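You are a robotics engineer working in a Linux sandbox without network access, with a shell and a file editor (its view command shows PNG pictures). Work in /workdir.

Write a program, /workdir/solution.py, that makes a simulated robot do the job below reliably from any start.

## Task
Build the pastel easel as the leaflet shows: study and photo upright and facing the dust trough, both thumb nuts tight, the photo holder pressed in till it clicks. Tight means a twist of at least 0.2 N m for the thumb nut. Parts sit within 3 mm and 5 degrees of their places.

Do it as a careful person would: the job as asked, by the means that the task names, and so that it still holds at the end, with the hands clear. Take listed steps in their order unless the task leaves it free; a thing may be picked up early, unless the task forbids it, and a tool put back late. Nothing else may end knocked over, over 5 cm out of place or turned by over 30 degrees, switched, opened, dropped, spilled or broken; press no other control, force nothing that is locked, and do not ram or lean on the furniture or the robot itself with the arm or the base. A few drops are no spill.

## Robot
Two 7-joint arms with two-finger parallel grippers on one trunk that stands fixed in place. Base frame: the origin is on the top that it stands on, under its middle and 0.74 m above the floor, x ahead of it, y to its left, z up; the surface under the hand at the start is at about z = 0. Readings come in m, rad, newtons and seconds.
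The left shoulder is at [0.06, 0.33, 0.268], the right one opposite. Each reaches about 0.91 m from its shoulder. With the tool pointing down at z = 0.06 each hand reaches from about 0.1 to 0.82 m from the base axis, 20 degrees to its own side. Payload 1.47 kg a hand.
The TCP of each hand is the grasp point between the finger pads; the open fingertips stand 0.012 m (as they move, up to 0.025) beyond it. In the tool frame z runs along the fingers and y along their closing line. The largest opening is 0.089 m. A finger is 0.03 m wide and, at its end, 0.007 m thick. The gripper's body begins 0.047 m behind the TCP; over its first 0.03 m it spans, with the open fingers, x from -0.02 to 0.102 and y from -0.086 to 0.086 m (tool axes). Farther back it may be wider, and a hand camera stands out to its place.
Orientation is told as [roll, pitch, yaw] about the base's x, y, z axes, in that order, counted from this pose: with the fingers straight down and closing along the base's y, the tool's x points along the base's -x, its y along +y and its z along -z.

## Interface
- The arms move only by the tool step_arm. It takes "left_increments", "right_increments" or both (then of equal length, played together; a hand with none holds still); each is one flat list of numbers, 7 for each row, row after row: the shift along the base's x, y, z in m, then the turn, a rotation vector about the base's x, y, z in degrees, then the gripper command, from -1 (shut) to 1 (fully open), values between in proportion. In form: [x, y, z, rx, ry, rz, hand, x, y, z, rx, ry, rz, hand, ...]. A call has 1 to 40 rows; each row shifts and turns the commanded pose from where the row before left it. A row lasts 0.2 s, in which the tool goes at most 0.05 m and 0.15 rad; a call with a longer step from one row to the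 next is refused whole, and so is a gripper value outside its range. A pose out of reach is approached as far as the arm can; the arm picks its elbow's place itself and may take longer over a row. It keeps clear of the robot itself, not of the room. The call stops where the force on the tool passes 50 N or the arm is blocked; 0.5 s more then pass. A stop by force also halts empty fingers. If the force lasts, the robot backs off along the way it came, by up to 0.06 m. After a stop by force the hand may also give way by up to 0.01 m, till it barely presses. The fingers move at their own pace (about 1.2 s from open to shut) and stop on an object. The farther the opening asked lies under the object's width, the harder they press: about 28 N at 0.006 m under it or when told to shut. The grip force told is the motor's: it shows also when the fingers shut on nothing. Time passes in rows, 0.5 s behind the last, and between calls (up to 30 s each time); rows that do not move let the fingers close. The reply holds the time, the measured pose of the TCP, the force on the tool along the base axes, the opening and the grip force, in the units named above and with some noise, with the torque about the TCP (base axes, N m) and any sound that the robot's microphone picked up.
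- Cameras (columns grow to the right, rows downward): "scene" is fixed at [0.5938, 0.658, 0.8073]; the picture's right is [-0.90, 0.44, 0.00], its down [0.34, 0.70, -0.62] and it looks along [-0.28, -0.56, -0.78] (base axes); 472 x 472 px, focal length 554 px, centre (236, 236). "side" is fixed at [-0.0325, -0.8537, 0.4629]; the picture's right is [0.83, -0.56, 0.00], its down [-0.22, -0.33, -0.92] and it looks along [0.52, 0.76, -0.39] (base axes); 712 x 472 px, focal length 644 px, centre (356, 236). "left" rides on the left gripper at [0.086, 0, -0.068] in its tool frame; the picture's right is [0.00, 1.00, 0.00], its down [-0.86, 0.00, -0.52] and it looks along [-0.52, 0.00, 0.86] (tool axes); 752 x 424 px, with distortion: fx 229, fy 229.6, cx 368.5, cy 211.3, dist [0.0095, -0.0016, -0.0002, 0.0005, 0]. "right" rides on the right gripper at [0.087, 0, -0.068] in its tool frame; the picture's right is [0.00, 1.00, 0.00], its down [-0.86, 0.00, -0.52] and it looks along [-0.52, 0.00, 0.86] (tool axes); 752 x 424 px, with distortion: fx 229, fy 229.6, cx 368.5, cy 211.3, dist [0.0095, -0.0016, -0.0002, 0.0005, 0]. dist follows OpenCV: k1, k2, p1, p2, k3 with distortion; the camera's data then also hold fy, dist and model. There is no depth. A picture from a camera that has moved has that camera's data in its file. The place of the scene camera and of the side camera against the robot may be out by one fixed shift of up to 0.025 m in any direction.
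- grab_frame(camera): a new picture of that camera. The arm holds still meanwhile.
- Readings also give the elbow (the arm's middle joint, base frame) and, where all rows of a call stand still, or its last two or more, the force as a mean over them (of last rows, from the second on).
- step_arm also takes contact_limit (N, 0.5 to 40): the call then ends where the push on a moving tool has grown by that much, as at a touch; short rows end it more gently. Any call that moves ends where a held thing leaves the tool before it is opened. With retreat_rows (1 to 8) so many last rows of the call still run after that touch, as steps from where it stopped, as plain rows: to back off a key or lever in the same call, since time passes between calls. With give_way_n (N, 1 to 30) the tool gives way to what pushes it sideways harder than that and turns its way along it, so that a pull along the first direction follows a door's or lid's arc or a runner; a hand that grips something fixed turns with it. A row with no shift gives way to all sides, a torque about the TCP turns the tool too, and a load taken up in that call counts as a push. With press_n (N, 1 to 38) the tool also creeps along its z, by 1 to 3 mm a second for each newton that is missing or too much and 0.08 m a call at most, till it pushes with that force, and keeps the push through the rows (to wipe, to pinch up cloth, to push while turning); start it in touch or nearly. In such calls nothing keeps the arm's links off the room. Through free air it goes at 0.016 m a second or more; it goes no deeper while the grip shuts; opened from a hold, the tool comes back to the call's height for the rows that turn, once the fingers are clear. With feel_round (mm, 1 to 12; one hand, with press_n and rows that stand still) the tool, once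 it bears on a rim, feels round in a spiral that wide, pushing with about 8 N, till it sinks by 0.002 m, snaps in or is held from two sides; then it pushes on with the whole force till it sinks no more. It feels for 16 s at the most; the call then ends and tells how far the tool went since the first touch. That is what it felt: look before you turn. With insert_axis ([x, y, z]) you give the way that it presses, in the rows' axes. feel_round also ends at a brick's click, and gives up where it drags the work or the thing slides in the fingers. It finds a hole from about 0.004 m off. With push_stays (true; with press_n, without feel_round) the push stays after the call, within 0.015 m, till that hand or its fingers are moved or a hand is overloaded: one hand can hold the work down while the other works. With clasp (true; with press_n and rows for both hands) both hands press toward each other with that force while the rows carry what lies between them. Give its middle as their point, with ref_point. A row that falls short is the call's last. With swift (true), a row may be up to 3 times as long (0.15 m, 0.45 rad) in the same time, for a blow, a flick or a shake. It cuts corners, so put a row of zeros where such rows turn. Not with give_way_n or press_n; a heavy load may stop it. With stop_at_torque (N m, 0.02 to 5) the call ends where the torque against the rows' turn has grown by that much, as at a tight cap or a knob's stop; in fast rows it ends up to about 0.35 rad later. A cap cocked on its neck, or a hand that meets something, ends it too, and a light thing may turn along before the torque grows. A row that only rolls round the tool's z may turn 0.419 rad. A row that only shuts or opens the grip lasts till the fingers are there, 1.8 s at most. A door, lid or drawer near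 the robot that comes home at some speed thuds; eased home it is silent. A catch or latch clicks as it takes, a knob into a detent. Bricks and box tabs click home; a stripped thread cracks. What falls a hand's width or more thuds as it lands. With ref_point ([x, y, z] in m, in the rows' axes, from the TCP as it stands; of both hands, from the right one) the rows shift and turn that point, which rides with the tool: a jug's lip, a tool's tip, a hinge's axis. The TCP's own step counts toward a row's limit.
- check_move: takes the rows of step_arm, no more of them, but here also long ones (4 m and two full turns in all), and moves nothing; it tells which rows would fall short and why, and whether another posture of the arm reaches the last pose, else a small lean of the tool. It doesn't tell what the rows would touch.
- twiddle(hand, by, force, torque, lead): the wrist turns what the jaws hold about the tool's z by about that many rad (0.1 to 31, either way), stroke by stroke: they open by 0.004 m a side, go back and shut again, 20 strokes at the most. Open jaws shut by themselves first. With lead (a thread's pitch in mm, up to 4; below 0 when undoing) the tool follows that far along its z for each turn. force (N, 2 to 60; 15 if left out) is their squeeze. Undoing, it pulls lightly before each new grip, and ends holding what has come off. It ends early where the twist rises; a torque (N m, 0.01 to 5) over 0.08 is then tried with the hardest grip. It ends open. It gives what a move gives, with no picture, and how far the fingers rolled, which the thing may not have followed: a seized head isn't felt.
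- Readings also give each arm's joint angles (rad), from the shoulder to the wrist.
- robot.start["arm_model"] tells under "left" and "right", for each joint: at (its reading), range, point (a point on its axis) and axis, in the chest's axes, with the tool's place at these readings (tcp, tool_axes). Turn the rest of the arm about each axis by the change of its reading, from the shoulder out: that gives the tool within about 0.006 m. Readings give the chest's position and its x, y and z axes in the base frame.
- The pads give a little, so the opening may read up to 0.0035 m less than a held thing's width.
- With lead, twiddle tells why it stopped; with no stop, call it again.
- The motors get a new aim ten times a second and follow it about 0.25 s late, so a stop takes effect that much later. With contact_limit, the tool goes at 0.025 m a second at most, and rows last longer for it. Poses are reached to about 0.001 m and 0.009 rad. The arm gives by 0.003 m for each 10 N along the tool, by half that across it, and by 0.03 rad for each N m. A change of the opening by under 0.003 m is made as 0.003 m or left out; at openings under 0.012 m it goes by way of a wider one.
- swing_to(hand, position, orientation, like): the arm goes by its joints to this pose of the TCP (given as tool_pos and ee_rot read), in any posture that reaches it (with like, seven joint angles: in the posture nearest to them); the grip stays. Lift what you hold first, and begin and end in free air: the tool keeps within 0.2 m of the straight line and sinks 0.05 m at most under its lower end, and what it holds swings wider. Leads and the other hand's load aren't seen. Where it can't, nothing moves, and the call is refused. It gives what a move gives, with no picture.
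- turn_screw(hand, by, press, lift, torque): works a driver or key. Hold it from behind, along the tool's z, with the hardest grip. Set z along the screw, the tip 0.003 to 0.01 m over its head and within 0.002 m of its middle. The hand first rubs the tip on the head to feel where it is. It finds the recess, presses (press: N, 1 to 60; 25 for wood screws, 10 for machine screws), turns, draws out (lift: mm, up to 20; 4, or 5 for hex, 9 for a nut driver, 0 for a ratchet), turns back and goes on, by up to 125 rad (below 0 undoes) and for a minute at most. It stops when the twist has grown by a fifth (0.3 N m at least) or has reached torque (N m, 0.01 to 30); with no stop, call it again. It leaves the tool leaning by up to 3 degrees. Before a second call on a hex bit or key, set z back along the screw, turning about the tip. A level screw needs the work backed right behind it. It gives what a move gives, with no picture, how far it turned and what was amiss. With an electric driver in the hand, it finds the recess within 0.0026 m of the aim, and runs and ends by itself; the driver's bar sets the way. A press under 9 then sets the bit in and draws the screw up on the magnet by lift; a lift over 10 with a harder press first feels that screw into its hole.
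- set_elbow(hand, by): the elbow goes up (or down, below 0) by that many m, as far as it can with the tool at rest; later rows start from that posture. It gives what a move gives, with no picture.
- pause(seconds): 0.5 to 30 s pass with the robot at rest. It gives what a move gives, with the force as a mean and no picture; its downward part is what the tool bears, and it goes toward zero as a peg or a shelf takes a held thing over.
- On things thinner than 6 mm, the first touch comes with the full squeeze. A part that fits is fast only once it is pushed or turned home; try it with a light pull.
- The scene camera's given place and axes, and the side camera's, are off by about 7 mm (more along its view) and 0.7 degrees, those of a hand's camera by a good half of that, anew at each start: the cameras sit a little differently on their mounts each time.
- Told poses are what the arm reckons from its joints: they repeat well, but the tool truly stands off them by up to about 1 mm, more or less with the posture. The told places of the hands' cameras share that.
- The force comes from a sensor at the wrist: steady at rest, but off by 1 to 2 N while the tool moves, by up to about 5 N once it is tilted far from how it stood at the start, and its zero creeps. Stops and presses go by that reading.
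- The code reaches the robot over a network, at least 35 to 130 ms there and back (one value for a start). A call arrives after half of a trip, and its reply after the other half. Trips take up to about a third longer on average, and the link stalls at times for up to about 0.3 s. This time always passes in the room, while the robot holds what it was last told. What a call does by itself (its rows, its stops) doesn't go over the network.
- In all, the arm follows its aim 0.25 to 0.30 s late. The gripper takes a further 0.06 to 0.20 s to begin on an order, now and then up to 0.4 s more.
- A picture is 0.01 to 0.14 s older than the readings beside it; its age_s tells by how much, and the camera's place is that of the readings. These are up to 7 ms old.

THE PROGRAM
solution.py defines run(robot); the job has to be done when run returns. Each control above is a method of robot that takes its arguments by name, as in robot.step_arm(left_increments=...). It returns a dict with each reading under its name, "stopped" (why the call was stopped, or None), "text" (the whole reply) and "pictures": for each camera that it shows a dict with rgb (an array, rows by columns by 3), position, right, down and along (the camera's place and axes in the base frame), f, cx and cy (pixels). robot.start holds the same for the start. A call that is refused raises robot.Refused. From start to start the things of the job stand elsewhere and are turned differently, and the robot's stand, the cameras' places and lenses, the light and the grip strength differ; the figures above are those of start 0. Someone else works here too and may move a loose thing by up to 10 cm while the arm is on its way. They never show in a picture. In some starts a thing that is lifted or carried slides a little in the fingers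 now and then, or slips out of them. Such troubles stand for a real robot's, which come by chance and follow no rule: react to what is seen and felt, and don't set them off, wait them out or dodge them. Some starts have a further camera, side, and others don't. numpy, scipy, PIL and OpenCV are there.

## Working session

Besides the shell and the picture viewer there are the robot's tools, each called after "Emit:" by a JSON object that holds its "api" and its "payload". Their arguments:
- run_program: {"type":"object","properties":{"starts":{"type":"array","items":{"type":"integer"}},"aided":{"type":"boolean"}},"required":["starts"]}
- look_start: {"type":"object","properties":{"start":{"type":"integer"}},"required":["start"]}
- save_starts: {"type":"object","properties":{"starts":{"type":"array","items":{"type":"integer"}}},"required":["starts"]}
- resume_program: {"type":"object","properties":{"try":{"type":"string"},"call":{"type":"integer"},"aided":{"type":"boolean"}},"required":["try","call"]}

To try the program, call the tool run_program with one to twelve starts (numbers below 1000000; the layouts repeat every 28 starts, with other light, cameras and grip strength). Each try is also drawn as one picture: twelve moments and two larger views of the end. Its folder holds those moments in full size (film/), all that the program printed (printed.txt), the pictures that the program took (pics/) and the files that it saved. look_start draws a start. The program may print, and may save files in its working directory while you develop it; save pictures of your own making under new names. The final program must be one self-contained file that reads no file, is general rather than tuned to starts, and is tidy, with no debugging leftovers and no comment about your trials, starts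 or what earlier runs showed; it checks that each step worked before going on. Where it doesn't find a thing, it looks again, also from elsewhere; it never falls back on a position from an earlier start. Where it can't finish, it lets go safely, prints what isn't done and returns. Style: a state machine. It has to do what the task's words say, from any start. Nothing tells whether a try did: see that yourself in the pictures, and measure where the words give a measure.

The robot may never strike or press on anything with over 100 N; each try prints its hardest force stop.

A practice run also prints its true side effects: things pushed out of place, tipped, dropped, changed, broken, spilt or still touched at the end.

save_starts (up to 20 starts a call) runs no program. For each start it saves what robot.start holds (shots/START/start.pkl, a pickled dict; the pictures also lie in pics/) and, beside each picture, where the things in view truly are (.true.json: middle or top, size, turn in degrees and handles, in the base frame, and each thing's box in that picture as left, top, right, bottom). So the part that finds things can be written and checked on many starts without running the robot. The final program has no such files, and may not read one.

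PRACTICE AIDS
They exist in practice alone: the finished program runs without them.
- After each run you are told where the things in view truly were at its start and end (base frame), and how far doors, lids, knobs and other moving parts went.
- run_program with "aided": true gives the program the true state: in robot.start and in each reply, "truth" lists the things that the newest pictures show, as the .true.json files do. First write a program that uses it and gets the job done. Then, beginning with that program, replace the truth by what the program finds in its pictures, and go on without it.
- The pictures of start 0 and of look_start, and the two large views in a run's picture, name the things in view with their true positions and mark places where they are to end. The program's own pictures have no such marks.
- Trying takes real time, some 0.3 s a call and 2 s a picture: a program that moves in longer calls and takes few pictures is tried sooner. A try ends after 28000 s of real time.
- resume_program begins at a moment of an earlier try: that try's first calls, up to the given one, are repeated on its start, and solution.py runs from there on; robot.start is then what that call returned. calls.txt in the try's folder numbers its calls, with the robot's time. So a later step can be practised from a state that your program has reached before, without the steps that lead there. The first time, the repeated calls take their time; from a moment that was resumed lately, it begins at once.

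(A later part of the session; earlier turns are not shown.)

```bash
cd /workdir && cat src/a_geom.py src/b_parts.py src/c_fit.py
```

```text
import contextlib
import dataclasses
import enum
import functools
import itertools
import math
import re

import cv2
import numpy as np
from scipy.ndimage import distance_transform_edt, maximum_filter
from scipy.spatial.transform import Rotation

MM = 0.001
DEG = math.pi / 180
X, Y, Z = np.eye(3)


# ---------------------------------------------------------------- poses (4 x 4 matrices)

def pose(rot=None, pos=(0, 0, 0)):
    m = np.eye(4)
    if rot is not None:
        m[:3, :3] = rot
    m[:3, 3] = pos
    return m


def shift(x=0.0, y=0.0, z=0.0):
    return pose(None, (x, y, z))


def turn(axis, angle):
    return pose(cv2.Rodrigues(np.asarray(axis, float) * angle)[0])


def at(x, y, z, yaw=0):
    """An upright pose from mm and degrees."""
    return shift(x * MM, y * MM, z * MM) @ turn(Z, yaw * DEG)


def twist(d):
    """The pose made of the shift d[:3] and the rotation vector d[3:]."""
    return pose(cv2.Rodrigues(np.asarray(d[3:], float))[0], d[:3])


def inv(m):
    return pose(m[:3, :3].T, -m[:3, :3].T @ m[:3, 3])


def apply(m, points):
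    return np.asarray(points, float) @ m[:3, :3].T + m[:3, 3]


def rotvec(rot):
    return Rotation.from_matrix(rot[:3, :3]).as_rotvec()


def norm(v):
    return float(np.linalg.norm(v))


def unit(v):
    return v / np.maximum(np.linalg.norm(v, axis=-1, keepdims=True), 1e-12)


def wrap(angle):
    return (angle + math.pi) % (2 * math.pi) - math.pi


def heading(m):
    """The direction of a pose's x axis on the table."""
    return math.atan2(m[1, 0], m[0, 0])


def level(m):
    """The pose set upright at the same place and heading."""
    return shift(*m[:3, 3]) @ turn(Z, heading(m))


def apart(a, b):
    """Distance and angle between two poses."""
    return norm(a[:3, 3] - b[:3, 3]), norm(rotvec(a[:3, :3] @ b[:3, :3].T))


def between(a, b, t):
    """The pose at the fraction t of the straight way from a to b."""
    rot = turn(rotvec(b[:3, :3] @ a[:3, :3].T), t)[:3, :3] @ a[:3, :3]
    return pose(rot, a[:3, 3] + t * (b[:3, 3] - a[:3, 3]))


# ---------------------------------------------------------------- shapes

def block(x, y, z):
    """A box from three extents in mm; a single number is a width about zero."""
    return np.array([(-e / 2, e / 2) if np.isscalar(e) else e for e in (x, y, z)], float).T * MM


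def inside(points, boxes):
    hit = np.zeros(points.shape[:-1], bool)
    for lo, hi in boxes:
        hit |= ((points > lo) & (points < hi)).all(-1)
    return hit


def wire(box, step):
    """Points along the twelve edges of a box."""
    lines = []
    for k in range(3):
        axes = [box[:, 0], box[:, 1], box[:, 2]]
        axes[k] = np.linspace(*box[:, k], 2 + int((box[1, k] - box[0, k]) / step))
        lines.append(np.stack(np.meshgrid(*axes), -1).reshape(-1, 3))
    return np.unique(np.concatenate(lines), axis=0)


def grid(box, step):
    """Points all through a box."""
    return np.stack(np.meshgrid(*(np.linspace(a, b, 2 + int((b - a) / step)) for a, b in box.T)), -1).reshape(-1, 3)


class Shape:
    """A rigid thing made of blocks, less holes, plus rods (axis, from, to, radius in mm) on its own axes."""

    def __init__(self, blocks=(), holes=(), rods=(), seen=True):
        self.blocks, self.holes = list(blocks), list(holes)
        self.rods = [(axis, a * MM, b * MM, r * MM) for axis, a, b, r in rods]
        self.hull = list(self.blocks)
        for axis, a, b, r in self.rods:
            box = np.array([[-r] * 3, [r] * 3])
            box[:, axis] = a, b
            self.hull.append(box)
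        self.lo = np.min([b[0] for b in self.hull], 0)
        self.hi = np.max([b[1] for b in self.hull], 0)
        self.middle = (self.lo + self.hi) / 2
        self.radius = norm(self.hi - self.middle)
        self.wire = np.concatenate([wire(box, 4 * MM) for box in self.hull])
        self.coarse = np.concatenate([wire(box, 20 * MM) for box in self.hull])
        self.bulk = np.concatenate([grid(box, 15 * MM) for box in self.hull])
        rows = []
        if seen:
            rows += [row for box in self.blocks for row in self._box_edges(box, False)]
            rows += [row for box in self.holes for row in self._box_edges(box, True)]
            rows += [row for rod in self.rods for row in self._rims(*rod)]
        self.edges = np.array(rows).reshape(-1, 5, 3)

    def _box_edges(self, box, is_hole):
        """Samples of the box's edges that are ridges of the whole solid, each as: point, tangent,
        the ways across the two faces that meet there, and the way to the darker side (or zero)."""
        size = box[1] - box[0]
        for k, (i, j) in enumerate(((1, 2), (0, 2), (0, 1))):
            count = int(np.clip(size[k] / (2.0 * MM), 1, 6 + size[k] / (9 * MM)))
            ei, ej = np.eye(3)[i], np.eye(3)[j]
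            for si, sj, t in itertools.product((0, 1), (0, 1), range(count)):
                p = np.empty(3)
                p[i], p[j] = box[si, i], box[sj, j]
                p[k] = box[0, k] + size[k] * (t + 0.9) / (count + 0.8)
                corners = np.array([a * ei + b * ej for a in (-1, 1) for b in (-1, 1)])
                probes = p + 0.05 * MM * corners
                solid = inside(probes, self.blocks) & ~inside(probes, self.holes)
                if solid.sum() == 1:
                    way = corners[solid][0]
                    dark = np.zeros(3)
                    if is_hole:
                        dark = (1 - 2 * si) * ei * (way[i] != 1 - 2 * si) + (1 - 2 * sj) * ej * (way[j] != 1 - 2 * sj)
                    yield p, np.eye(3)[k], ei * way[i] * size[i], ej * way[j] * size[j], dark

    def _rims(self, axis, a, b, r):
        e, u, v = np.roll(np.eye(3), -axis, 0)
        count = int(np.clip(r / (0.35 * MM), 8, 32))
        for (end, other), angle in itertools.product(((a, b), (b, a)), np.arange(count) * 2 * math.pi / count):
            out = u * math.cos(angle) + v * math.sin(angle)
            p = e * end + out * r
            if not self.holds(p + 0.05 * MM * (out + e * np.sign(end - other))):
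                yield p, np.cross(e, out), -2 * r * out, e * (other - end), np.zeros(3)

    def holds(self, p):
        in_rod = any(a < p[axis] < b and norm(np.delete(p, axis)) < r for axis, a, b, r in self.rods)
        return in_rod or bool(inside(p, self.blocks))

    def outline(self, eye):
        """The edge samples, and the sides of the rods as seen from eye (own frame)."""
        rows = [self.edges]
        for axis, a, b, r in self.rods:
            e = np.eye(3)[axis]
            toward = eye * (1 - e)
            c = min(r / max(norm(toward), 1e-6), 1.0)
            count = int(np.clip((b - a) / (2.0 * MM), 1, 6 + (b - a) / (9 * MM)))
            for side in (-1, 1):
                out = unit(toward) * c + side * np.cross(e, unit(toward)) * math.sqrt(1 - c * c)
                row = np.zeros((count, 5, 3))
                row[:, 0] = out * r + e * (a + (b - a) * (np.arange(count)[:, None] + 0.9) / (count + 0.8))
                row[:, 1] = e
                rows.append(row)
        return np.concatenate(rows)

    def hides(self, points, eye, grow):
        """Which points (own frame) the shape, grown by so much, hides from eye."""
        ray = eye - points
        ray = np.where(np.abs(ray) < 1e-9, 1e-9, ray)
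        hidden = np.zeros(len(points), bool)
        for lo, hi in self.blocks:
            t0, t1 = (lo - grow - points) / ray, (hi + grow - points) / ray
            near, far = np.minimum(t0, t1).max(1), np.maximum(t0, t1).min(1)
            hidden |= (far > np.maximum(near, 0)) & (near < 1)
        for axis, a, b, r in self.rods:
            p, d = np.delete(points, axis, 1), np.delete(ray, axis, 1)
            dd, pd = (d * d).sum(1), (p * d).sum(1)
            root = np.sqrt(np.maximum(pd * pd - dd * ((p * p).sum(1) - (r + grow) ** 2), 0))
            t0, t1 = (a - grow - points[:, axis]) / ray[:, axis], (b + grow - points[:, axis]) / ray[:, axis]
            near = np.maximum((-pd - root) / dd, np.minimum(t0, t1))
            far = np.minimum((-pd + root) / dd, np.maximum(t0, t1))
            hidden |= (far > np.maximum(near, 0)) & (near < 1)
        return hidden

    def distance(self, points):
        """Distance of points (own frame) from the shape's hull; below zero inside."""
        best = np.full(len(points), np.inf)
        for lo, hi in self.hull:
            d = np.maximum(lo - points, points - hi)
            best = np.minimum(best, np.linalg.norm(np.maximum(d, 0), axis=1) + np.minimum(d.max(1), 0))
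        return best


# ---------------------------------------------------------------- the kit (mm; z up from each thing's foot)

def span(middle, width):
    return middle - width / 2, middle + width / 2


BASE_TOP, REST_TOP, STAND_TOP = 30, 12, 26
POST_X, FRAME_Y, FORK_X, FORK_Y, TROUGH_Y = 102, 35, 125, -55, -8
POST_FOOT, POST_TOP, STUD_TOP, RAIL_TOP, NUT_TRAVEL = 10, 179, 206, 193, 7

BASE = Shape([block(300, 160, (0, BASE_TOP))],
             [block(span(s * POST_X, 17), span(FRAME_Y, 19), (6, BASE_TOP)) for s in (-1, 1)]
             + [block(span(s * FORK_X, 11), span(FORK_Y, 19), (6, BASE_TOP)) for s in (-1, 1)]
             + [block(172, span(TROUGH_Y, 34), (25, BASE_TOP))])
POST = Shape([block(26, 28, (20, 169)), block(16, 18, (0, 20))], [block((6, 13), 6.2, (20, 169))], [(2, 169, 196, 2.9)])
LEDGE = Shape([block(177, 22, (0, 28)), block(190, 5, (0, 28))])
STUDY = Shape([block(190, 4.7, (0, 120))])
RAIL = Shape([block(244, 28, (0, 14))],
             [block(span(s * POST_X, 7.4), 7.4, (0, 14)) for s in (-1, 1)] + [block(10, 10, (0, 14))])
NUT = Shape(rods=[(2, 4.4, 14, 12.85), (2, 0, 4.4, 7)])
HOLDER = Shape([block(32, 16, (11, 33)), block(9, 9, (0, 11))], [block(32, 2.8, (18, 33))])
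PHOTO = Shape([block(87, 2.2, (0, 60))])
TROUGH = Shape([block(170, 32, (0, 22))])
FORK = Shape([block(16, 26, (16, 72)), block(10, 18, (0, 16))], [block(16, 14, (61, 72))])
STICK = Shape(rods=[(0, -140, 140, 6)])
STAND = Shape([block(214, 180, (0, STAND_TOP))], [block(span(60, 11), span(-17.5, 11), (10, STAND_TOP))])
REST = Shape([block(210, span(s * 55, 18), (0, REST_TOP)) for s in (-1, 1)])

ARM_ERROR = 0.4 * MM
EDGE_ERROR = 0.8
DOWN = pose(np.diag([-1.0, 1.0, -1.0]))
FULL_GAP = 0.0888
FINGER_HALF = 15.5


def fingertip(gap):
    """How far the fingertips stand beyond the TCP at an opening."""
    return -0.0301 + math.sqrt(0.055 ** 2 - (min(gap, FULL_GAP) / 2 - 0.0088) ** 2)


def both_sides(x, y, z):
    return [block(x, y, z), block(x, (-y[1], -y[0]), z)]


@functools.lru_cache(maxsize=None)
def finger_shape(gap_mm):
    """What the hand hides from its own camera (tool frame)."""
    g, tip = gap_mm / 2, fingertip(gap_mm * MM) / MM
    return Shape(both_sides(34, (g - 0.5, g + 10), (tip - 62, tip + 1.5))
                 + both_sides(30, (g + 2, g + 20), (tip - 62, tip - 22))
                 + both_sides(44, (g - 1, g + 44), (-100, tip - 48)) + [block(50, 120, (-100, -44))], seen=False)


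@functools.lru_cache(maxsize=None)
def hand_shape(gap_mm):
    """The room that the hand takes (tool frame): fingers, knuckles, body, wrist, and what is mounted on it."""
    g, tip = gap_mm / 2, fingertip(gap_mm * MM) / MM
    knuckle_y, knuckle_z = np.interp(gap_mm, (0, 31, 89), (53, 67, 87)), np.interp(gap_mm, (0, 31, 89), (-38, -42, -66))
    return Shape(both_sides(31, (g, g + 7), (tip - 12, tip)) + both_sides(31, (g, g + 14), (tip - 30, tip - 12))
                 + both_sides(31, (g, g + 22), (-50, tip - 30))
                 + both_sides(18, (g, (g + 22 + knuckle_y) / 2), (-80, tip - 40))
                 + both_sides(18, (g, knuckle_y), (knuckle_z - 20, knuckle_z + 10))
                 + [block((-24, 30), 106, (-85, -45)), block(72, 104, (-150, -85)), block(76, 110, (-182, -150)),
                    block(84, 84, (-290, -182)), block((-58, -30), 36, (-119, -80)),
                    block((72, 107), 30, (-96, -58)), block((35, 85), 12, (-126, -84))], seen=False)


# ---------------------------------------------------------------- seeing: fitting shapes to pictures

class View:
    """One picture, with the pose that the arm told for its camera and for its tool."""

    def __init__(self, picture, mount, tool=None, gap=0.0):
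        self.rgb = np.asarray(picture['rgb'], np.float32)
        self.soft = cv2.GaussianBlur(self.rgb, (0, 0), 0.6)
        axes = np.array([picture['right'], picture['down'], picture['along']], float).T
        self.told = pose(Rotation.from_matrix(axes).as_matrix(), picture['position'])
        self.focal = np.array([picture['f'], picture.get('fy', picture['f'])], float)
        self.centre = np.array([picture['cx'], picture['cy']], float)
        self.dist = np.array(picture.get('dist', np.zeros(5)), float)
        self.mount, self.tool, self.gap = mount, tool, gap
        self.fingers = None if tool is None else finger_shape(round(gap / MM))

    @property
    def camera(self):
        return self.told @ twist(self.mount.offset)

    def grain(self):
        """For each pixel: how clearly an edge runs through it, as a vector at twice the angle of its normal."""
        light = self.soft.mean(-1, keepdims=True)
        layers = np.concatenate([light, self.soft - light], -1)
        gx, gy = (cv2.Sobel(layers, cv2.CV_32F, *order) / 8 / (light + 15) for order in ((1, 0), (0, 1)))
        xx, xy, yy = (gx * gx).sum(-1), (gx * gy).sum(-1), (gy * gy).sum(-1)
        return cv2.GaussianBlur(np.stack([xx - yy, 2 * xy], -1) / (xx + yy + 0.025 ** 2)[..., None], (0, 0), 1.0)

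    def pixels(self, q):
        """Pixels of points given in the camera's frame."""
        xy = np.clip(q[..., :2] / np.maximum(q[..., 2:], 1e-3), -2.2, 2.2)
        x, y = xy[..., 0], xy[..., 1]
        k1, k2, p1, p2, k3 = self.dist
        r2 = x * x + y * y
        s = 1 + r2 * (k1 + r2 * (k2 + r2 * k3))
        bent = np.stack([x * s + 2 * p1 * x * y + p2 * (r2 + 2 * x * x),
                         y * s + p1 * (r2 + 2 * y * y) + 2 * p2 * x * y], -1)
        return bent * self.focal + self.centre

    def project(self, points):
        return self.pixels(apply(inv(self.camera), points))

    def shows(self, points, others=()):
        """Which points lie in the picture and are hidden neither by the fingers nor by the others."""
        camera = self.camera
        q = apply(inv(camera), points)
        uv = self.pixels(q)
        height, width = self.rgb.shape[:2]
        ok = (q[:, 2] > 0.02) & (uv > 4).all(1) & (uv[:, 0] < width - 5) & (uv[:, 1] < height - 5)
        screens = [(o.shape, o.world(self), 0.5 * MM) for o in others]
        if self.fingers is not None:
            screens.append((self.fingers, self.tool, 0.0))
        for shape, where, grow in screens:
            if ok.any():
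                back = inv(where)
                ok[ok] = ~shape.hides(apply(back, points[ok]), apply(back, camera[:3, 3]), grow)
        return ok

    def sample(self, uv, image=None):
        uv = np.asarray(uv, np.float32)
        flat = uv.reshape(-1, uv.shape[-2], 2)
        image = self.soft if image is None else image
        out = cv2.remap(image, flat, None, cv2.INTER_LINEAR, borderMode=cv2.BORDER_REPLICATE)
        return out.reshape(uv.shape[:-1] + image.shape[2:])


class Freedom:
    """How far something may lie off its supposed pose (mm and degrees, on the axes of the frame about),
    and how far it was found to."""

    def __init__(self, spread, about=np.eye(4)):
        self.spread = np.array(spread, float) * ([MM] * 3 + [DEG] * 3)
        self.about = about
        self.offset, self.doubt = np.zeros(6), self.spread


class Body:
    """A shape at a supposed pose: in the base frame or, for a thing in the hand, in the tool's frame.
    Bodies that share a freedom move as one; a body with none stays where it is."""

    def __init__(self, shape, where, *freedoms, held=False):
        self.shape, self.prior, self.freedoms, self.held = shape, where, freedoms, held
        self.support, self.count = 0.0, 0

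    @property
    def pose(self):
        where = self.prior
        for freedom in self.freedoms:
            where = freedom.about @ twist(freedom.offset) @ inv(freedom.about) @ where
        return where

    def world(self, view):
        return view.tool @ self.pose if self.held else self.pose


def loose(shape, where, spread, *shared):
    """A body that may shift and turn about its middle, on axes that are set upright."""
    return Body(shape, where, Freedom(spread, level(where @ shift(*shape.middle))), *shared)


def visible_edges(body, view, others):
    """The body's edge samples that the view shows well: points (own frame), normals in the picture,
    and which way the picture must darken along the normal (0 where it may go either way)."""
    where, camera = body.world(view), view.camera
    eye = apply(inv(where), camera[:3, 3])
    rows = body.shape.outline(eye)
    rows = rows[~body.shape.hides(rows[:, 0], eye, -0.02 * MM)]
    rows = rows[view.shows(apply(where, rows[:, 0]), [o for o in others if o is not body])]
    to_camera = inv(camera) @ where
    points = rows[:, 0]
    uv = view.pixels(apply(to_camera, points))
    ways = view.pixels(apply(to_camera, points[:, None] + rows[:, 1:] * [[MM], [1], [1], [MM]])) - uv[:, None]
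    normal = unit(ways[:, 0, ::-1] * [1, -1])
    across = (ways[:, 1:] * normal[:, None]).sum(-1)
    keep = np.linalg.norm(ways[:, 0], axis=1) > 0.12
    for face, other in ((2, 3), (3, 2)):
        seen = ((eye - points) * rows[:, other]).sum(1) < 0
        keep &= ~(seen & (np.abs(across[:, face - 2]) < 1.6) & (np.abs(across[:, face - 2]) > 0.4))
    return points[keep], normal[keep], np.sign(across[keep, 2])


def edge_profiles(view, uv, normal, dark, reach):
    """How strongly the colour changes across each sample, in half pixels along its normal: as it is, and
    against the brightness there."""
    steps = np.arange(-2 * reach - 2, 2 * reach + 3) * 0.5
    tangent = normal[:, ::-1] * [1, -1]
    colours = sum(view.sample(uv[:, None] + side * tangent[:, None] + steps[:, None] * normal[:, None])
                  for side in (-0.8, 0, 0.8)) / 3
    change = colours[:, 2:] - colours[:, :-2]
    light = change.mean(-1)
    strength = np.sqrt(light ** 2 + 3 * change.var(-1))
    strength = np.where(light * dark[:, None] > 0, 0.3 * strength, strength)
    return strength, strength / (colours[:, 1:-1].mean(-1) + 15)


def find_edges(view, uv, normal, dark, reach):
    """For each sample: how far along its normal the picture's edge lies (pixels), and how clear it is."""
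    strength, contrast = edge_profiles(view, uv, normal, dark, reach)
    left, mid, right = strength[:, :-2], strength[:, 1:-1], strength[:, 2:]
    steps = np.arange(-2 * reach, 2 * reach + 1) * 0.5
    clear = contrast[:, 1:-1] ** 2 / (contrast[:, 1:-1] ** 2 + 0.035 ** 2) * ((mid >= left) & (mid > right))
    best = (clear * contrast[:, 1:-1] ** 0.25 * np.exp(-0.5 * (steps / (0.7 * reach)) ** 2)).argmax(1)
    at = np.arange(len(uv)), best
    fine = 0.5 * (left[at] - right[at]) / np.minimum(left[at] - 2 * mid[at] + right[at], -1e-6)
    return steps[best] + 0.5 * np.clip(fine, -0.5, 0.5), clear[at]


def fit(bodies, views, others=(), reaches=(5, 4, 3, 2, 2, 2), calibrate=False):
    """Moves the bodies (and, to calibrate, the cameras' mounts) till their edges lie on those of the
    pictures. Each body is left with its support: the share of its visible edges that were found."""
    free = list({id(f): f for b in bodies for f in b.freedoms}.values())
    if calibrate:
        free += list({id(v.mount): v.mount for v in views}.values())
    column = {id(f): 6 * i for i, f in enumerate(free)}
    slack = np.zeros((len(views), 3))
    spread = np.concatenate([f.spread for f in free] + [np.full(slack.size, ARM_ERROR if len(views) > 1 else 1e-6)])
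    scene = list(bodies) + list(others)
    for step, reach in enumerate(reaches):
        if step % 3 == 0:
            samples = [(b, k, visible_edges(b, v, scene)) for b in bodies for k, v in enumerate(views)]
        normal_matrix = np.diag(spread ** -2.0)
        gradient = -np.concatenate([f.offset for f in free] + [slack.ravel()]) / spread ** 2
        tally = {id(b): np.zeros(2) for b in bodies}
        for body, k, (points, normal, dark) in samples:
            view = views[k]
            if len(points) < 3:
                continue
            camera = view.camera
            world = apply(body.world(view), points)
            q = apply(inv(camera), world + (0 if body.held else slack[k]))
            miss, clear = find_edges(view, view.pixels(q), normal, dark, reach)
            tally[id(body)] += (clear * np.exp(-0.5 * (miss / 0.9) ** 2)).sum(), len(points)
            n = normal * view.focal
            by_camera = np.column_stack([n, -(n * q[:, :2]).sum(1) / q[:, 2]]) / q[:, 2:]
            by_world = by_camera @ camera[:3, :3].T
            rows = np.zeros((len(points), len(spread)))
            for freedom in body.freedoms:
                about = view.tool @ freedom.about if body.held else freedom.about
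                by_own = by_world @ about[:3, :3]
                arm = apply(inv(about), world) - freedom.offset[:3]
                rows[:, column[id(freedom)]:][:, :6] = np.hstack([by_own, np.cross(arm, by_own)])
            if calibrate:
                rows[:, column[id(view.mount)]:][:, :6] = -np.hstack([by_camera, np.cross(q, by_camera)])
            if not body.held:
                rows[:, 6 * len(free) + 3 * k:][:, :3] = by_world
            weight = clear / (1 + (miss / (0.25 * reach)) ** 2) / EDGE_ERROR ** 2
            normal_matrix += rows.T @ (rows * weight[:, None])
            gradient += rows.T @ (weight * miss)
        covariance = np.linalg.inv(normal_matrix)
        change = covariance @ gradient
        for f in free:
            f.offset = f.offset + change[column[id(f)]:][:6]
        slack += change[6 * len(free):].reshape(-1, 3)
    for body in bodies:
        found, body.count = tally[id(body)]
        body.support = found / max(body.count, 1)
    for f in free:
        f.doubt = np.sqrt(np.diag(covariance))[column[id(f)]:][:6]


def doubled(normal):
    return np.stack([normal[..., 0] ** 2 - normal[..., 1] ** 2, 2 * normal[..., 0] * normal[..., 1]], -1)


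def scan(body, view, poses, others=()):
    """How well the picture's edges suit a body at each of many poses near its own; the edges that run
    along the picture's rows count as much as those along its columns."""
    points, normal, _ = visible_edges(body, view, others)
    if len(points) < 3:
        return np.zeros(len(poses))
    across = np.abs(normal[:, 1]) > 0.7
    weight = 0.5 / np.maximum(np.where(across, across.sum(), (~across).sum()), 4)
    to_camera = inv(view.camera) @ (view.tool @ poses if body.held else poses)
    uv = view.pixels(points @ to_camera[:, :3, :3].transpose(0, 2, 1) + to_camera[:, None, :3, 3])
    grain = np.concatenate([view.sample(part, view.grain) for part in np.array_split(uv, 1 + len(uv) // 20000)])
    return (grain * doubled(normal)).sum(-1) @ weight


def slides(about, across, down, turns):
    """All the ways to shift (mm) and turn (degrees) in the x-z plane of a frame: as numbers and as poses."""
    amounts = np.stack(np.meshgrid(across, down, turns), -1).reshape(-1, 3)
    moves = np.tile(np.eye(4), (len(amounts), 1, 1))
    moves[:, :3, :3] = Rotation.from_rotvec(amounts[:, 2:] * Y * DEG).as_matrix()
    moves[:, (0, 2), 3] = amounts[:, :2] * MM
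    return amounts, about @ moves @ inv(about)
```

```bash
cd /workdir && cat src/e_arm.py src/f_scene.py src/g_steps.py
```

```text
# ---------------------------------------------------------------- the arms

ELBOW = 3


class Setback(Exception):
    """A step did not go as it should."""


class NoWay(Setback):
    """An arm cannot get to where it is wanted."""


def hand_pose(position, yaw, lean=(0, 0, 0)):
    """A tool pose: fingers down, turned by yaw, then leant by a rotation vector."""
    return shift(*position) @ turn(lean, 1) @ turn(Z, yaw) @ DOWN


class Chain:
    """An arm's joints, to foresee its posture along a way."""

    def __init__(self, model, chest):
        self.zero, self.limits = np.array(model['at']), np.array(model['range'])
        self.points = apply(chest, model['point'])
        self.axes = unit(np.array(model['axis']) @ chest[:3, :3].T)
        self.tool = chest @ pose(Rotation.from_matrix(np.array(model['tool_axes']).T).as_matrix(), model['tcp'])
        self.shoulder = self.points[0]

    def forward(self, joints):
        """The tool's pose, and a point and the axis of each joint."""
        rot, pos = np.eye(3), np.zeros(3)
        points, axes = np.empty((7, 3)), np.empty((7, 3))
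        for k, (point, axis, angle) in enumerate(zip(self.points, self.axes, joints - self.zero)):
            points[k], axes[k] = rot @ point + pos, rot @ axis
            rot = rot @ cv2.Rodrigues(axis * angle)[0]
            pos = points[k] - rot @ point
        return pose(rot, pos) @ self.tool, points, axes

    def follow(self, joints, way):
        """The joint angles at each pose of a way, moving them as little as may be; None if out of reach."""
        out = []
        for goal in way:
            for _ in range(12):
                tool, points, axes = self.forward(joints)
                miss = np.concatenate([goal[:3, 3] - tool[:3, 3], cv2.Rodrigues(goal[:3, :3] @ tool[:3, :3].T)[0][:, 0]])
                if norm(miss[:3]) < 2 * MM and norm(miss[3:]) < 0.01:
                    break
                jacobian = np.vstack([np.cross(axes, tool[:3, 3] - points).T, axes.T])
                for _ in range(2):
                    change = jacobian.T @ np.linalg.solve(jacobian @ jacobian.T + 1e-4 * np.eye(6), miss)
                    if joints[ELBOW] < self.limits[ELBOW, 1] or change[ELBOW] < 0:
                        break
                    jacobian[:, ELBOW] = 0
                joints = joints + change * min(1.0, 0.4 / np.abs(change).max())
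                joints[ELBOW] = min(joints[ELBOW], self.limits[ELBOW, 1])
            else:
                return None
            if self.leeway(joints) < 0:
                return None
            out.append(joints)
        return out

    def leeway(self, joints):
        """The least angle left to a joint's end; the elbow may fold up fully."""
        left = np.minimum(joints - self.limits[:, 0], self.limits[:, 1] - joints)
        left[ELBOW] = joints[ELBOW] - self.limits[ELBOW, 0] - 0.2
        return float(left.min())

    def forearm(self, joints):
        """Middles of the balls that hold the wrist and the forearm."""
        _, points, axes = self.forward(joints)
        return points[4] + np.arange(7)[:, None] * 0.05 * axes[4] * np.sign((points[3] - points[4]) @ axes[4])

    def cramp(self, joints):
        """A cost for a posture near the joints' ends, or with the wrist close to the shoulder."""
        wrist = self.forearm(joints)[0] - self.shoulder
        return 3 * max(0, 1 - self.leeway(joints) / 0.5) + max(0, 0.14 - norm(wrist[:2])) / 0.015

    def polar(self, tool):
        """A pose as bearing and distance from the shoulder, height, yaw and lean."""
        x, y, _ = tool[:3, 3] - self.shoulder
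        lean = unit(np.cross(-Z, tool[:3, 2])) * math.acos(np.clip(-tool[2, 2], -1, 1))
        yaw = heading(turn(lean, -1) @ tool @ DOWN)
        return np.array([math.atan2(y, x), math.hypot(x, y), tool[2, 3], yaw, lean[0], lean[1]])

    def arcs(self, start, goal):
        """Ways round the shoulder from start to goal: the wrist turns the short way or the long way,
        and evenly or while the hand bows out from the trunk."""
        a, b = self.polar(start), self.polar(goal)
        short = wrap(b[3] - b[0] - a[3] + a[0])
        for bow, wrist in itertools.product((0, 0.12), (short, short - math.copysign(2 * math.pi, short))):
            b[3] = a[3] + b[0] - a[0] + wrist
            d = np.abs(b - a)
            count = 1 + int(max(math.hypot(d[0] * max(a[1], b[1]), d[1]) / 0.03, (d[3] + norm(d[4:])) / 0.14))
            arc = [hand_pose((self.shoulder[0] + r * math.cos(bearing), self.shoulder[1] + r * math.sin(bearing), z),
                             yaw, (lx, ly, 0)) for bearing, r, z, yaw, lx, ly in np.linspace(a, b, count + 1)]
            out = np.arange(0, bow, 0.03)
            yield [shift(x) @ start for x in out] + [shift(bow) @ p for p in arc] + [shift(x) @ goal for x in out[::-1]]


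class Arm:
    """One arm with its hand and camera."""

    def __init__(self, rig, side):
        self.rig, self.side = rig, side
        self.sign = 1 if side == 'left' else -1
        start = rig.reading
        chest = pose(np.array(start['chest axes']).T, start['chest position'])
        self.chain = Chain(rig.robot.start['arm_model'][side], chest)
        self.mount = Freedom((5, 5, 5, 0.6, 0.6, 0.6))
        self.grip = 1.0
        self.load = None
        self.aim = self.pose

    def read(self, name):
        return np.array(self.rig.reading[f'{self.side}_{name}'], float)

    @property
    def pose(self):
        return pose(Rotation.from_euler('xyz', self.read('ee_rot')).as_matrix(), self.read('tool_pos')) @ DOWN

    @property
    def gap(self):
        return float(self.read('finger_gap'))

    @property
    def joints(self):
        return self.read('joint angles')

    @property
    def force(self):
        return self.read('ft_force')

    def rows(self, way, pace, still):
        """The rows of step_arm that lead along a way of poses, at pace m a row at most."""
        rows, here = [], self.aim
        for goal in way:
            distance, angle = apart(goal, here)
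            count = max(1, math.ceil(max(distance / pace, angle / 0.145) - 1e-6))
            step = np.concatenate([goal[:3, 3] - here[:3, 3], rotvec(goal @ inv(here)) / DEG]) / count
            rows += [[*map(float, step), self.grip]] * count
            here = goal
        return rows + [[0.0] * 6 + [self.grip]] * still

    def move(self, *way, pace=0.045, still=1, **options):
        """Goes along a way; returns why it was stopped, or None. The rows count from the commanded pose,
        which the readings scatter about, so it is kept as the aim."""
        rows, start, stopped = self.rows(way, pace, still), self.aim, None
        for k in range(0, len(rows), 40):
            flat = [x for row in rows[k:k + 40] for x in row]
            stopped = stopped or self.rig.call('step_arm', **{f'{self.side}_increments': flat}, **options)['stopped']
        self.aim = (start, *way)[-1]
        if stopped:
            line = unit(self.aim[:3, 3] - start[:3, 3])
            self.aim = pose(self.aim[:3, :3], start[:3, 3] + line * ((self.pose[:3, 3] - start[:3, 3]) @ line))
            self.aim = self.aim if self.near(self.aim, 2 * MM) else self.pose
        elif self.near(self.aim, 2 * MM):
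            self.aim = between(self.aim, self.pose, 0.15)
        if self.load and self.grip == -1 and not self.holds():
            raise Setback(f'the {self.load.name} has left the fingers')
        return stopped

    def go(self, *way, **options):
        """A move that has to get through; an arm that lags gets time, and then one correction."""
        stopped = self.move(*way, **options)
        if not stopped and not self.near(way[-1], 3 * MM):
            self.move(still=4)
            self.aim = self.pose
            stopped = self.move(way[-1], **options)
        if stopped or not self.near(way[-1], 4 * MM):
            self.aim = self.pose
            raise Setback(stopped or 'the arm fell short')

    def near(self, goal, tolerance):
        distance, angle = apart(goal, self.pose)
        return distance < tolerance and angle < 10 * tolerance

    def holds(self):
        return bool(self.load) and self.gap > self.load.width - max(1.2 * MM, 0.2 * self.load.width)

    def raise_elbow(self):
        """Long turns of the wrist let the elbow sink sideways; this sets it up again."""
        if abs(self.joints[4]) > 0.3:
            self.rig.call('set_elbow', hand=self.side, by=0.3)
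            self.aim = self.pose

    def can_follow(self, way):
        """Asks the robot whether it can go along a way."""
        picks = np.unique(np.linspace(0, len(way) - 1, min(len(way), 40)).round().astype(int))
        rows, here = [], self.aim
        for goal in (way[k] for k in picks):
            rows += [*map(float, goal[:3, 3] - here[:3, 3]), *map(float, rotvec(goal @ inv(here)) / DEG), self.grip]
            here = goal
        return 'fall short' not in self.rig.robot.check_move(**{f'{self.side}_increments': rows})['text']

    def set_gap(self, gap):
        self.grip = float(np.clip(2 * gap / FULL_GAP - 1, -1, 1))
        self.move()

    def look(self):
        picture = self.rig.robot.grab_frame(camera=self.side)['pictures'][self.side]
        return View(picture, self.mount, self.pose, self.gap)


class Rig:
    """The robot, with its latest reading."""

    def __init__(self, robot):
        self.robot, self.reading = robot, robot.start
        self.clicked = False
        self.left, self.right = Arm(self, 'left'), Arm(self, 'right')
        self.arms = self.left, self.right

    def call(self, name, **arguments):
        self.reading = getattr(self.robot, name)(**arguments)
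        self.clicked |= bool(re.search(r'heard.*(snap|click)', self.reading['text']))
        return self.reading

    def other(self, arm):
        return self.right if arm is self.left else self.left


# ---------------------------------------------------------------- what stands where

SHAPES = {'base': BASE, 'stand': STAND, 'rest': REST, 'post 1': POST, 'post 2': POST, 'ledge': LEDGE, 'study': STUDY,
          'rail': RAIL, 'nut 1': NUT, 'nut 2': NUT, 'holder': HOLDER, 'photo': PHOTO, 'trough': TROUGH,
          'fork 1': FORK, 'fork 2': FORK, 'stick': STICK}
IN_STAND = {'post 1': at(-75, 5, 6), 'post 2': at(-15, 5, 6, 180), 'study': at(0, 74, 6), 'photo': at(58, 26, 14),
            'nut 1': at(30, -65, 26), 'nut 2': at(80, -65, 26), 'fork 1': at(-75, -60, 10), 'fork 2': at(-25, -60, 10)}
TRUNK = Shape([block((-120, 52), 104, (0, 110)), block((-120, 25), 70, (110, 800))], seen=False)
COLUMN = Shape([block(128, 76, (0, 20)), block(76, 128, (0, 20)), block(104, 104, (0, 330))], seen=False)
FOREARM_RADIUS = 0.055
HOVER = 0.045
CELL, CORNER, CELLS = 0.01, np.array([-0.3, -1.0]), (130, 200)


def cells(points):
    """The cells of the table's grid that points lie over."""
    index = np.clip(((points[..., :2] - CORNER) / CELL).astype(int), 0, np.array(CELLS) - 1)
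    return index[..., 0], index[..., 1]


def distance_between(a, where_a, b, where_b, most):
    """The distance between two shapes, or most where it is more than that."""
    b_in_a = inv(where_a) @ where_b
    if norm(apply(b_in_a, b.middle) - a.middle) > a.radius + b.radius + most:
        return most
    for shape, points in ((a, apply(b_in_a, b.wire)), (b, apply(inv(b_in_a), a.coarse))):
        points = points[((points > shape.lo - most) & (points < shape.hi + most)).all(1)]
        if len(points):
            most = min(most, shape.distance(points).min())
    return most


class Scene:
    """Where the kit's things are believed to be, and how high other things stand on the table."""

    def __init__(self, rig):
        self.where = {}
        self.clutter = np.zeros(CELLS)
        self.robot = [(TRUNK, np.eye(4))] + [(COLUMN, shift(*arm.chain.shoulder[:2])) for arm in rig.arms]

    def bodies(self, but=()):
        return [Body(SHAPES[name], where) for name, where in self.where.items() if name not in but]

    def solids(self, but=()):
        return [(body.shape, body.prior) for body in self.bodies(but)] + self.robot

    def crowding(self, shape, poses, but=()):
        """A cost for how close a shape comes to other things at these poses; infinite where it touches."""
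        gaps = [min(distance_between(shape, p, *solid, 0.02) for p in poses) for solid in self.solids(but)]
        points = np.concatenate([apply(p, shape.coarse) for p in poses])
        if min(*gaps, points[:, 2].min()) < 0.5 * MM:
            return math.inf
        cost = sum((1 - gap / 0.02) ** 2 for gap in gaps)
        for reach in (1, 3):
            cost += 2.0 * bool((points[:, 2] < maximum_filter(self.clutter, reach)[cells(points)]).any())
        return cost

    def forearm_crowding(self, balls):
        gaps = [shape.distance(apply(inv(where), balls)).min() - FOREARM_RADIUS
                for shape, where in self.solids()[:-len(self.robot)]]
        if min(gaps, default=1) < 0:
            return math.inf
        over = (balls[:, 2] - maximum_filter(self.clutter, 9)[cells(balls)]).min() - FOREARM_RADIUS
        return sum(max(0, 1 - gap / 0.03) ** 2 for gap in gaps) + 3.0 * (over < 0.01)

    def skyline(self):
        """The height of the highest thing in and round each cell: without the robot, which keeps its
        hands clear of itself, and with it."""
        heights, layers = self.clutter.copy(), []
        for solids in (self.solids()[:-len(self.robot)], self.robot):
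            for shape, where in solids:
                points = apply(where, shape.bulk)
                np.maximum.at(heights, cells(points), points[:, 2])
            layers.append(maximum_filter(heights, 5))
        return layers

    def free_patches(self, radius, near):
        """Places in easy reach that have bare table round them, those near a point first."""
        room = distance_transform_edt(self.skyline()[1] < 2 * MM) * CELL
        places = CORNER + (np.stack(np.indices(CELLS), -1) + 0.5) * CELL
        merit = np.minimum(room - radius, 0.05) - 0.06 * np.linalg.norm(places - near[:2], axis=-1)
        reachable = ((places > (0.2, -0.55)) & (places < (0.52, self.where['stand'][1, 3] + 0.04))).all(-1)
        merit[(room < radius) | ~reachable] = -1
        while merit.max() > -1:
            patch = places[np.unravel_index(merit.argmax(), CELLS)]
            merit[np.linalg.norm(places - patch, axis=-1) < 0.15] = -1
            yield patch


@dataclasses.dataclass
class Load:
    """A part in the hand: its pose in the tool's frame, the opening that holds it, and the pose it was taken in."""
    name: str
    where: np.ndarray
    width: float = 0.0
    taken: np.ndarray = None


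def clear_heights(poses, skyline, load=None):
    """For each pose of the tool: the height at which the open hand and its load, even if that has slid,
    pass over everything."""
    riders = [hand_shape(89).coarse] + ([apply(load.where, SHAPES[load.name].coarse)] if load else [])
    lacking = []
    for points, heights, margin in zip(riders, skyline, (0.02, HOVER)):
        swept = np.array([apply(p, points) for p in poses])
        lacking.append((np.maximum(heights[cells(swept)], BASE_TOP * MM) + margin - swept[..., 2]).max(1))
    return np.array([p[2, 3] for p in poses]) + np.max(lacking, 0)


def routes(arm, start, joints, goal, skyline, load=None):
    """Ways from start to goal that pass over everything, each with the joint angles at its end."""
    for arc in arm.chain.arcs(start, goal):
        needed = maximum_filter(clear_heights(arc, skyline, load), 3)
        needed = np.minimum(np.maximum.accumulate(needed), np.maximum.accumulate(needed[::-1])[::-1])
        way = [shift(z=max(0, z - p[2, 3])) @ p for p, z in zip(arc, needed)] + [goal]
        postures = arm.chain.follow(joints, way) if needed.max() < 0.55 else None
        if postures:
            yield way, postures[-1]


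# ---------------------------------------------------------------- the leaflet's steps

State = enum.Enum('State', 'SURVEY PLAN APPROACH SEARCH GRASP SET_DOWN AIM SQUARE INSERT TIGHTEN PRESS SETTLE RELEASE '
                           'CHECK RECOVER FINISH END')


@dataclasses.dataclass
class Grip:
    """A way to hold a part: the tool's pose in the part's frame, and the openings to hold and to come and go with."""
    tool: np.ndarray
    width: float
    opening: float
    cost: float = 0.0
    back: float = 0.0
    slant: np.ndarray = dataclasses.field(default_factory=lambda: np.eye(4))


def pinch(tip, width, yaws, room=7, cost=0.0, leans=(0,)):
    """Grips from above with the fingertips at tip, or higher by what a lean takes; in mm and degrees."""
    return [Grip(at(*tip, yaw) @ at(0, 0, FINGER_HALF * abs(math.sin(lean * DEG))) @ turn(Y, lean * DEG) @ DOWN
                 @ shift(z=-fingertip(width * MM)), width * MM, (width + 2 * room) * MM, cost + abs(lean) / 15)
            for yaw in yaws for lean in leans]


def table_grips(shape, where):
    """Grips across a part as it lies, just to set it down elsewhere; the more they lean, the more the
    fingertips' lower corner comes under its middle."""
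    grips, size = [], (shape.hi - shape.lo) / MM
    middle, floor = apply(where, shape.middle) / MM, apply(where, shape.coarse)[:, 2].min() / MM
    for (axis, width), side, lean, off in itertools.product(zip(where[:3, :3].T, size), (-90, 90), (0, -20, 20, -40, 40), (0, -8, 8)):
        if abs(axis[2]) < 0.5 and width < 70:
            yaw = math.atan2(axis[1], axis[0]) + side * DEG
            x = off + FINGER_HALF * np.sign(lean) * (1 - abs(lean) / 45 - math.cos(lean * DEG))
            tip = middle[0] + x * math.cos(yaw), middle[1] + x * math.sin(yaw), floor + 2.5
            grips += pinch(tip, width, [yaw / DEG], 5, abs(off) / 16, [lean])
    return [dataclasses.replace(grip, tool=inv(where) @ grip.tool) for grip in grips]


def righting_grips(width, thickness, height, sides, yaws=(180,), cost=0.0):
    """Grips that lean half-way, to take a part that lies on its side and to set it in upright."""
    grips = []
    for side, lean, yaw in itertools.product(sides, (45, 60), yaws):
        out = max(0, FINGER_HALF * math.cos(lean * DEG) + 2 - thickness / 2)
        tip = at(0, 0, 0, side) @ at(0, out, height + (lean - 45) / 4, 90) @ turn(Y, lean * DEG)
        tool = tip @ at(0, 0, 0, yaw) @ DOWN @ shift(z=-fingertip(width * MM))
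        grips.append(Grip(tool, width * MM, (width + 14) * MM, cost + (lean - 45) / 30, back=0.02))
    return grips


def trough_grips():
    """Grips on the trough's front wall; it is set down slanting, so that the hand leans away from the frame."""
    grips = []
    for side, x, lean in itertools.product((0, 180), (0, -25, 25), (11, 15)):
        for grip in pinch((x, -14.5, 9), 3, (0, 180), room=5, cost=abs(x) / 50 + (lean - 11) / 8):
            slant = at(0, -14, 0) @ turn(X, lean * DEG) @ at(0, 16, 0)
            grips.append(dataclasses.replace(grip, tool=at(0, 0, 0, side) @ grip.tool, back=0.19,
                                             slant=at(0, 0, 0, side) @ slant @ at(0, 0, 0, side)))
    return grips


def bridge(where, kind, point):
    """The upright frame midway between a point (mm) of two like parts, facing as the base does."""
    a, b = (apply(where[f'{kind} {k}'], np.array(point) * MM) for k in (1, 2))
    along = (b - a) * np.sign((b - a) @ where['base'][:3, 0])
    return shift(*(a + b) / 2) @ turn(Z, math.atan2(along[1], along[0]))


def either_way(seat):
    return [seat, seat @ at(0, 0, 0, 180)]


def post_seats(where):
    return [where['base'] @ at(s * POST_X, FRAME_Y, POST_FOOT, 90 + 90 * s) for s in (-1, 1)]


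def ledge_seats(where):
    return either_way(bridge(where, 'post', (9.5, 0, 169)) @ at(0, 0, BASE_TOP - POST_TOP))


def study_seats(where):
    return [bridge(where, 'post', (9.5, 0, 169)) @ at(0, 0, BASE_TOP + 28 - POST_TOP)]


def rail_seats(where):
    return either_way(bridge(where, 'post', (0, 0, 196)) @ at(0, 0, POST_TOP - STUD_TOP))


def nut_seats(where):
    return [level(where[post] @ at(0, 0, 196)) @ at(0, 0, RAIL_TOP + NUT_TRAVEL - STUD_TOP, yaw)
            for post in ('post 1', 'post 2') for yaw in range(0, 360, 45)]


def holder_seats(where):
    return either_way(level(where['rail']) @ at(0, 0, 3))


def photo_seats(where):
    slot = level(where['holder'] @ at(0, 0, 18))
    return [max(either_way(slot), key=lambda seat: seat[:3, 0] @ where['base'][:3, 0])]


def trough_seats(where):
    return either_way(where['base'] @ at(0, TROUGH_Y, 25))


def fork_seats(where):
    return [seat for s in (-1, 1) for seat in either_way(where['base'] @ at(s * FORK_X, FORK_Y, 14))]


def stick_seats(where):
    return either_way(bridge(where, 'fork', (0, 0, 67)))


@dataclasses.dataclass
class Step:
    """One part to put in: its seats, its grips, how deep it goes in (mm), and what follows. A flat part can be
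    stood on the base to be gripped anew; a push fit takes so many newtons to enter."""
    part: str
    seats: object
    grips: list
    depth: float
    then: State = State.RELEASE
    flat: bool = False
    push_fit: float = 0


POSTS, NUTS, FORKS = ('post 1', 'post 2'), ('nut 1', 'nut 2'), ('fork 1', 'fork 2')
LEANS = (0, -15, 15)
POST_GRIPS = (pinch((0, 0, 131), 28, (0, 180), leans=LEANS) + pinch((0, 0, 131), 26, (90, 270), 5, 1, LEANS)
              + righting_grips(26, 28, 105, (0, 180), cost=3) + righting_grips(28, 26, 105, (90, 270), cost=3))
FORK_GRIPS = (pinch((0, 0, 34), 16, (90, 270), 6, leans=LEANS) + pinch((0, 0, 34), 26, (0, 180), 6, leans=LEANS)
              + righting_grips(16, 26, 48, (0, 180), cost=3) + righting_grips(26, 16, 48, (90, 270), cost=3))
STEPS = [
    *(Step(post, post_seats, POST_GRIPS, 20) for post in POSTS),
    Step('ledge', ledge_seats, pinch((24.5, 0, 7), 22, (0,), 6) + pinch((-24.5, 0, 7), 22, (180,), 6), 149, flat=True),
    Step('study', study_seats, pinch((-28, 0, 76), 5, (0,)) + pinch((28, 0, 76), 5, (180,)), 121, flat=True),
    Step('rail', rail_seats, pinch((-22, 0, 2.5), 28, (0,), 6) + pinch((22, 0, 2.5), 28, (180,), 6), 27, flat=True),
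    *(Step(nut, nut_seats, pinch((0, 0, 3.5), 26, range(0, 360, 45), 5, leans=LEANS), 6, State.TIGHTEN) for nut in NUTS),
    Step('holder', holder_seats, righting_grips(32, 16, 22, (0, 180), (0, 180)) + pinch((0, 0, 14), 32, (90, 270), cost=1),
         11, State.PRESS, push_fit=14),
    Step('photo', photo_seats, pinch((0, 0, 28), 2, (0, 180)), 15, flat=True),
    Step('trough', trough_seats, trough_grips(), 5, State.SETTLE, flat=True),
    *(Step(fork, fork_seats, FORK_GRIPS, 16) for fork in FORKS),
    Step('stick', stick_seats, pinch((0, 0, -8), 12, (0, 180)) + pinch((0, 0, -3.5), 12, (0, 180), cost=2), 11),
]
```

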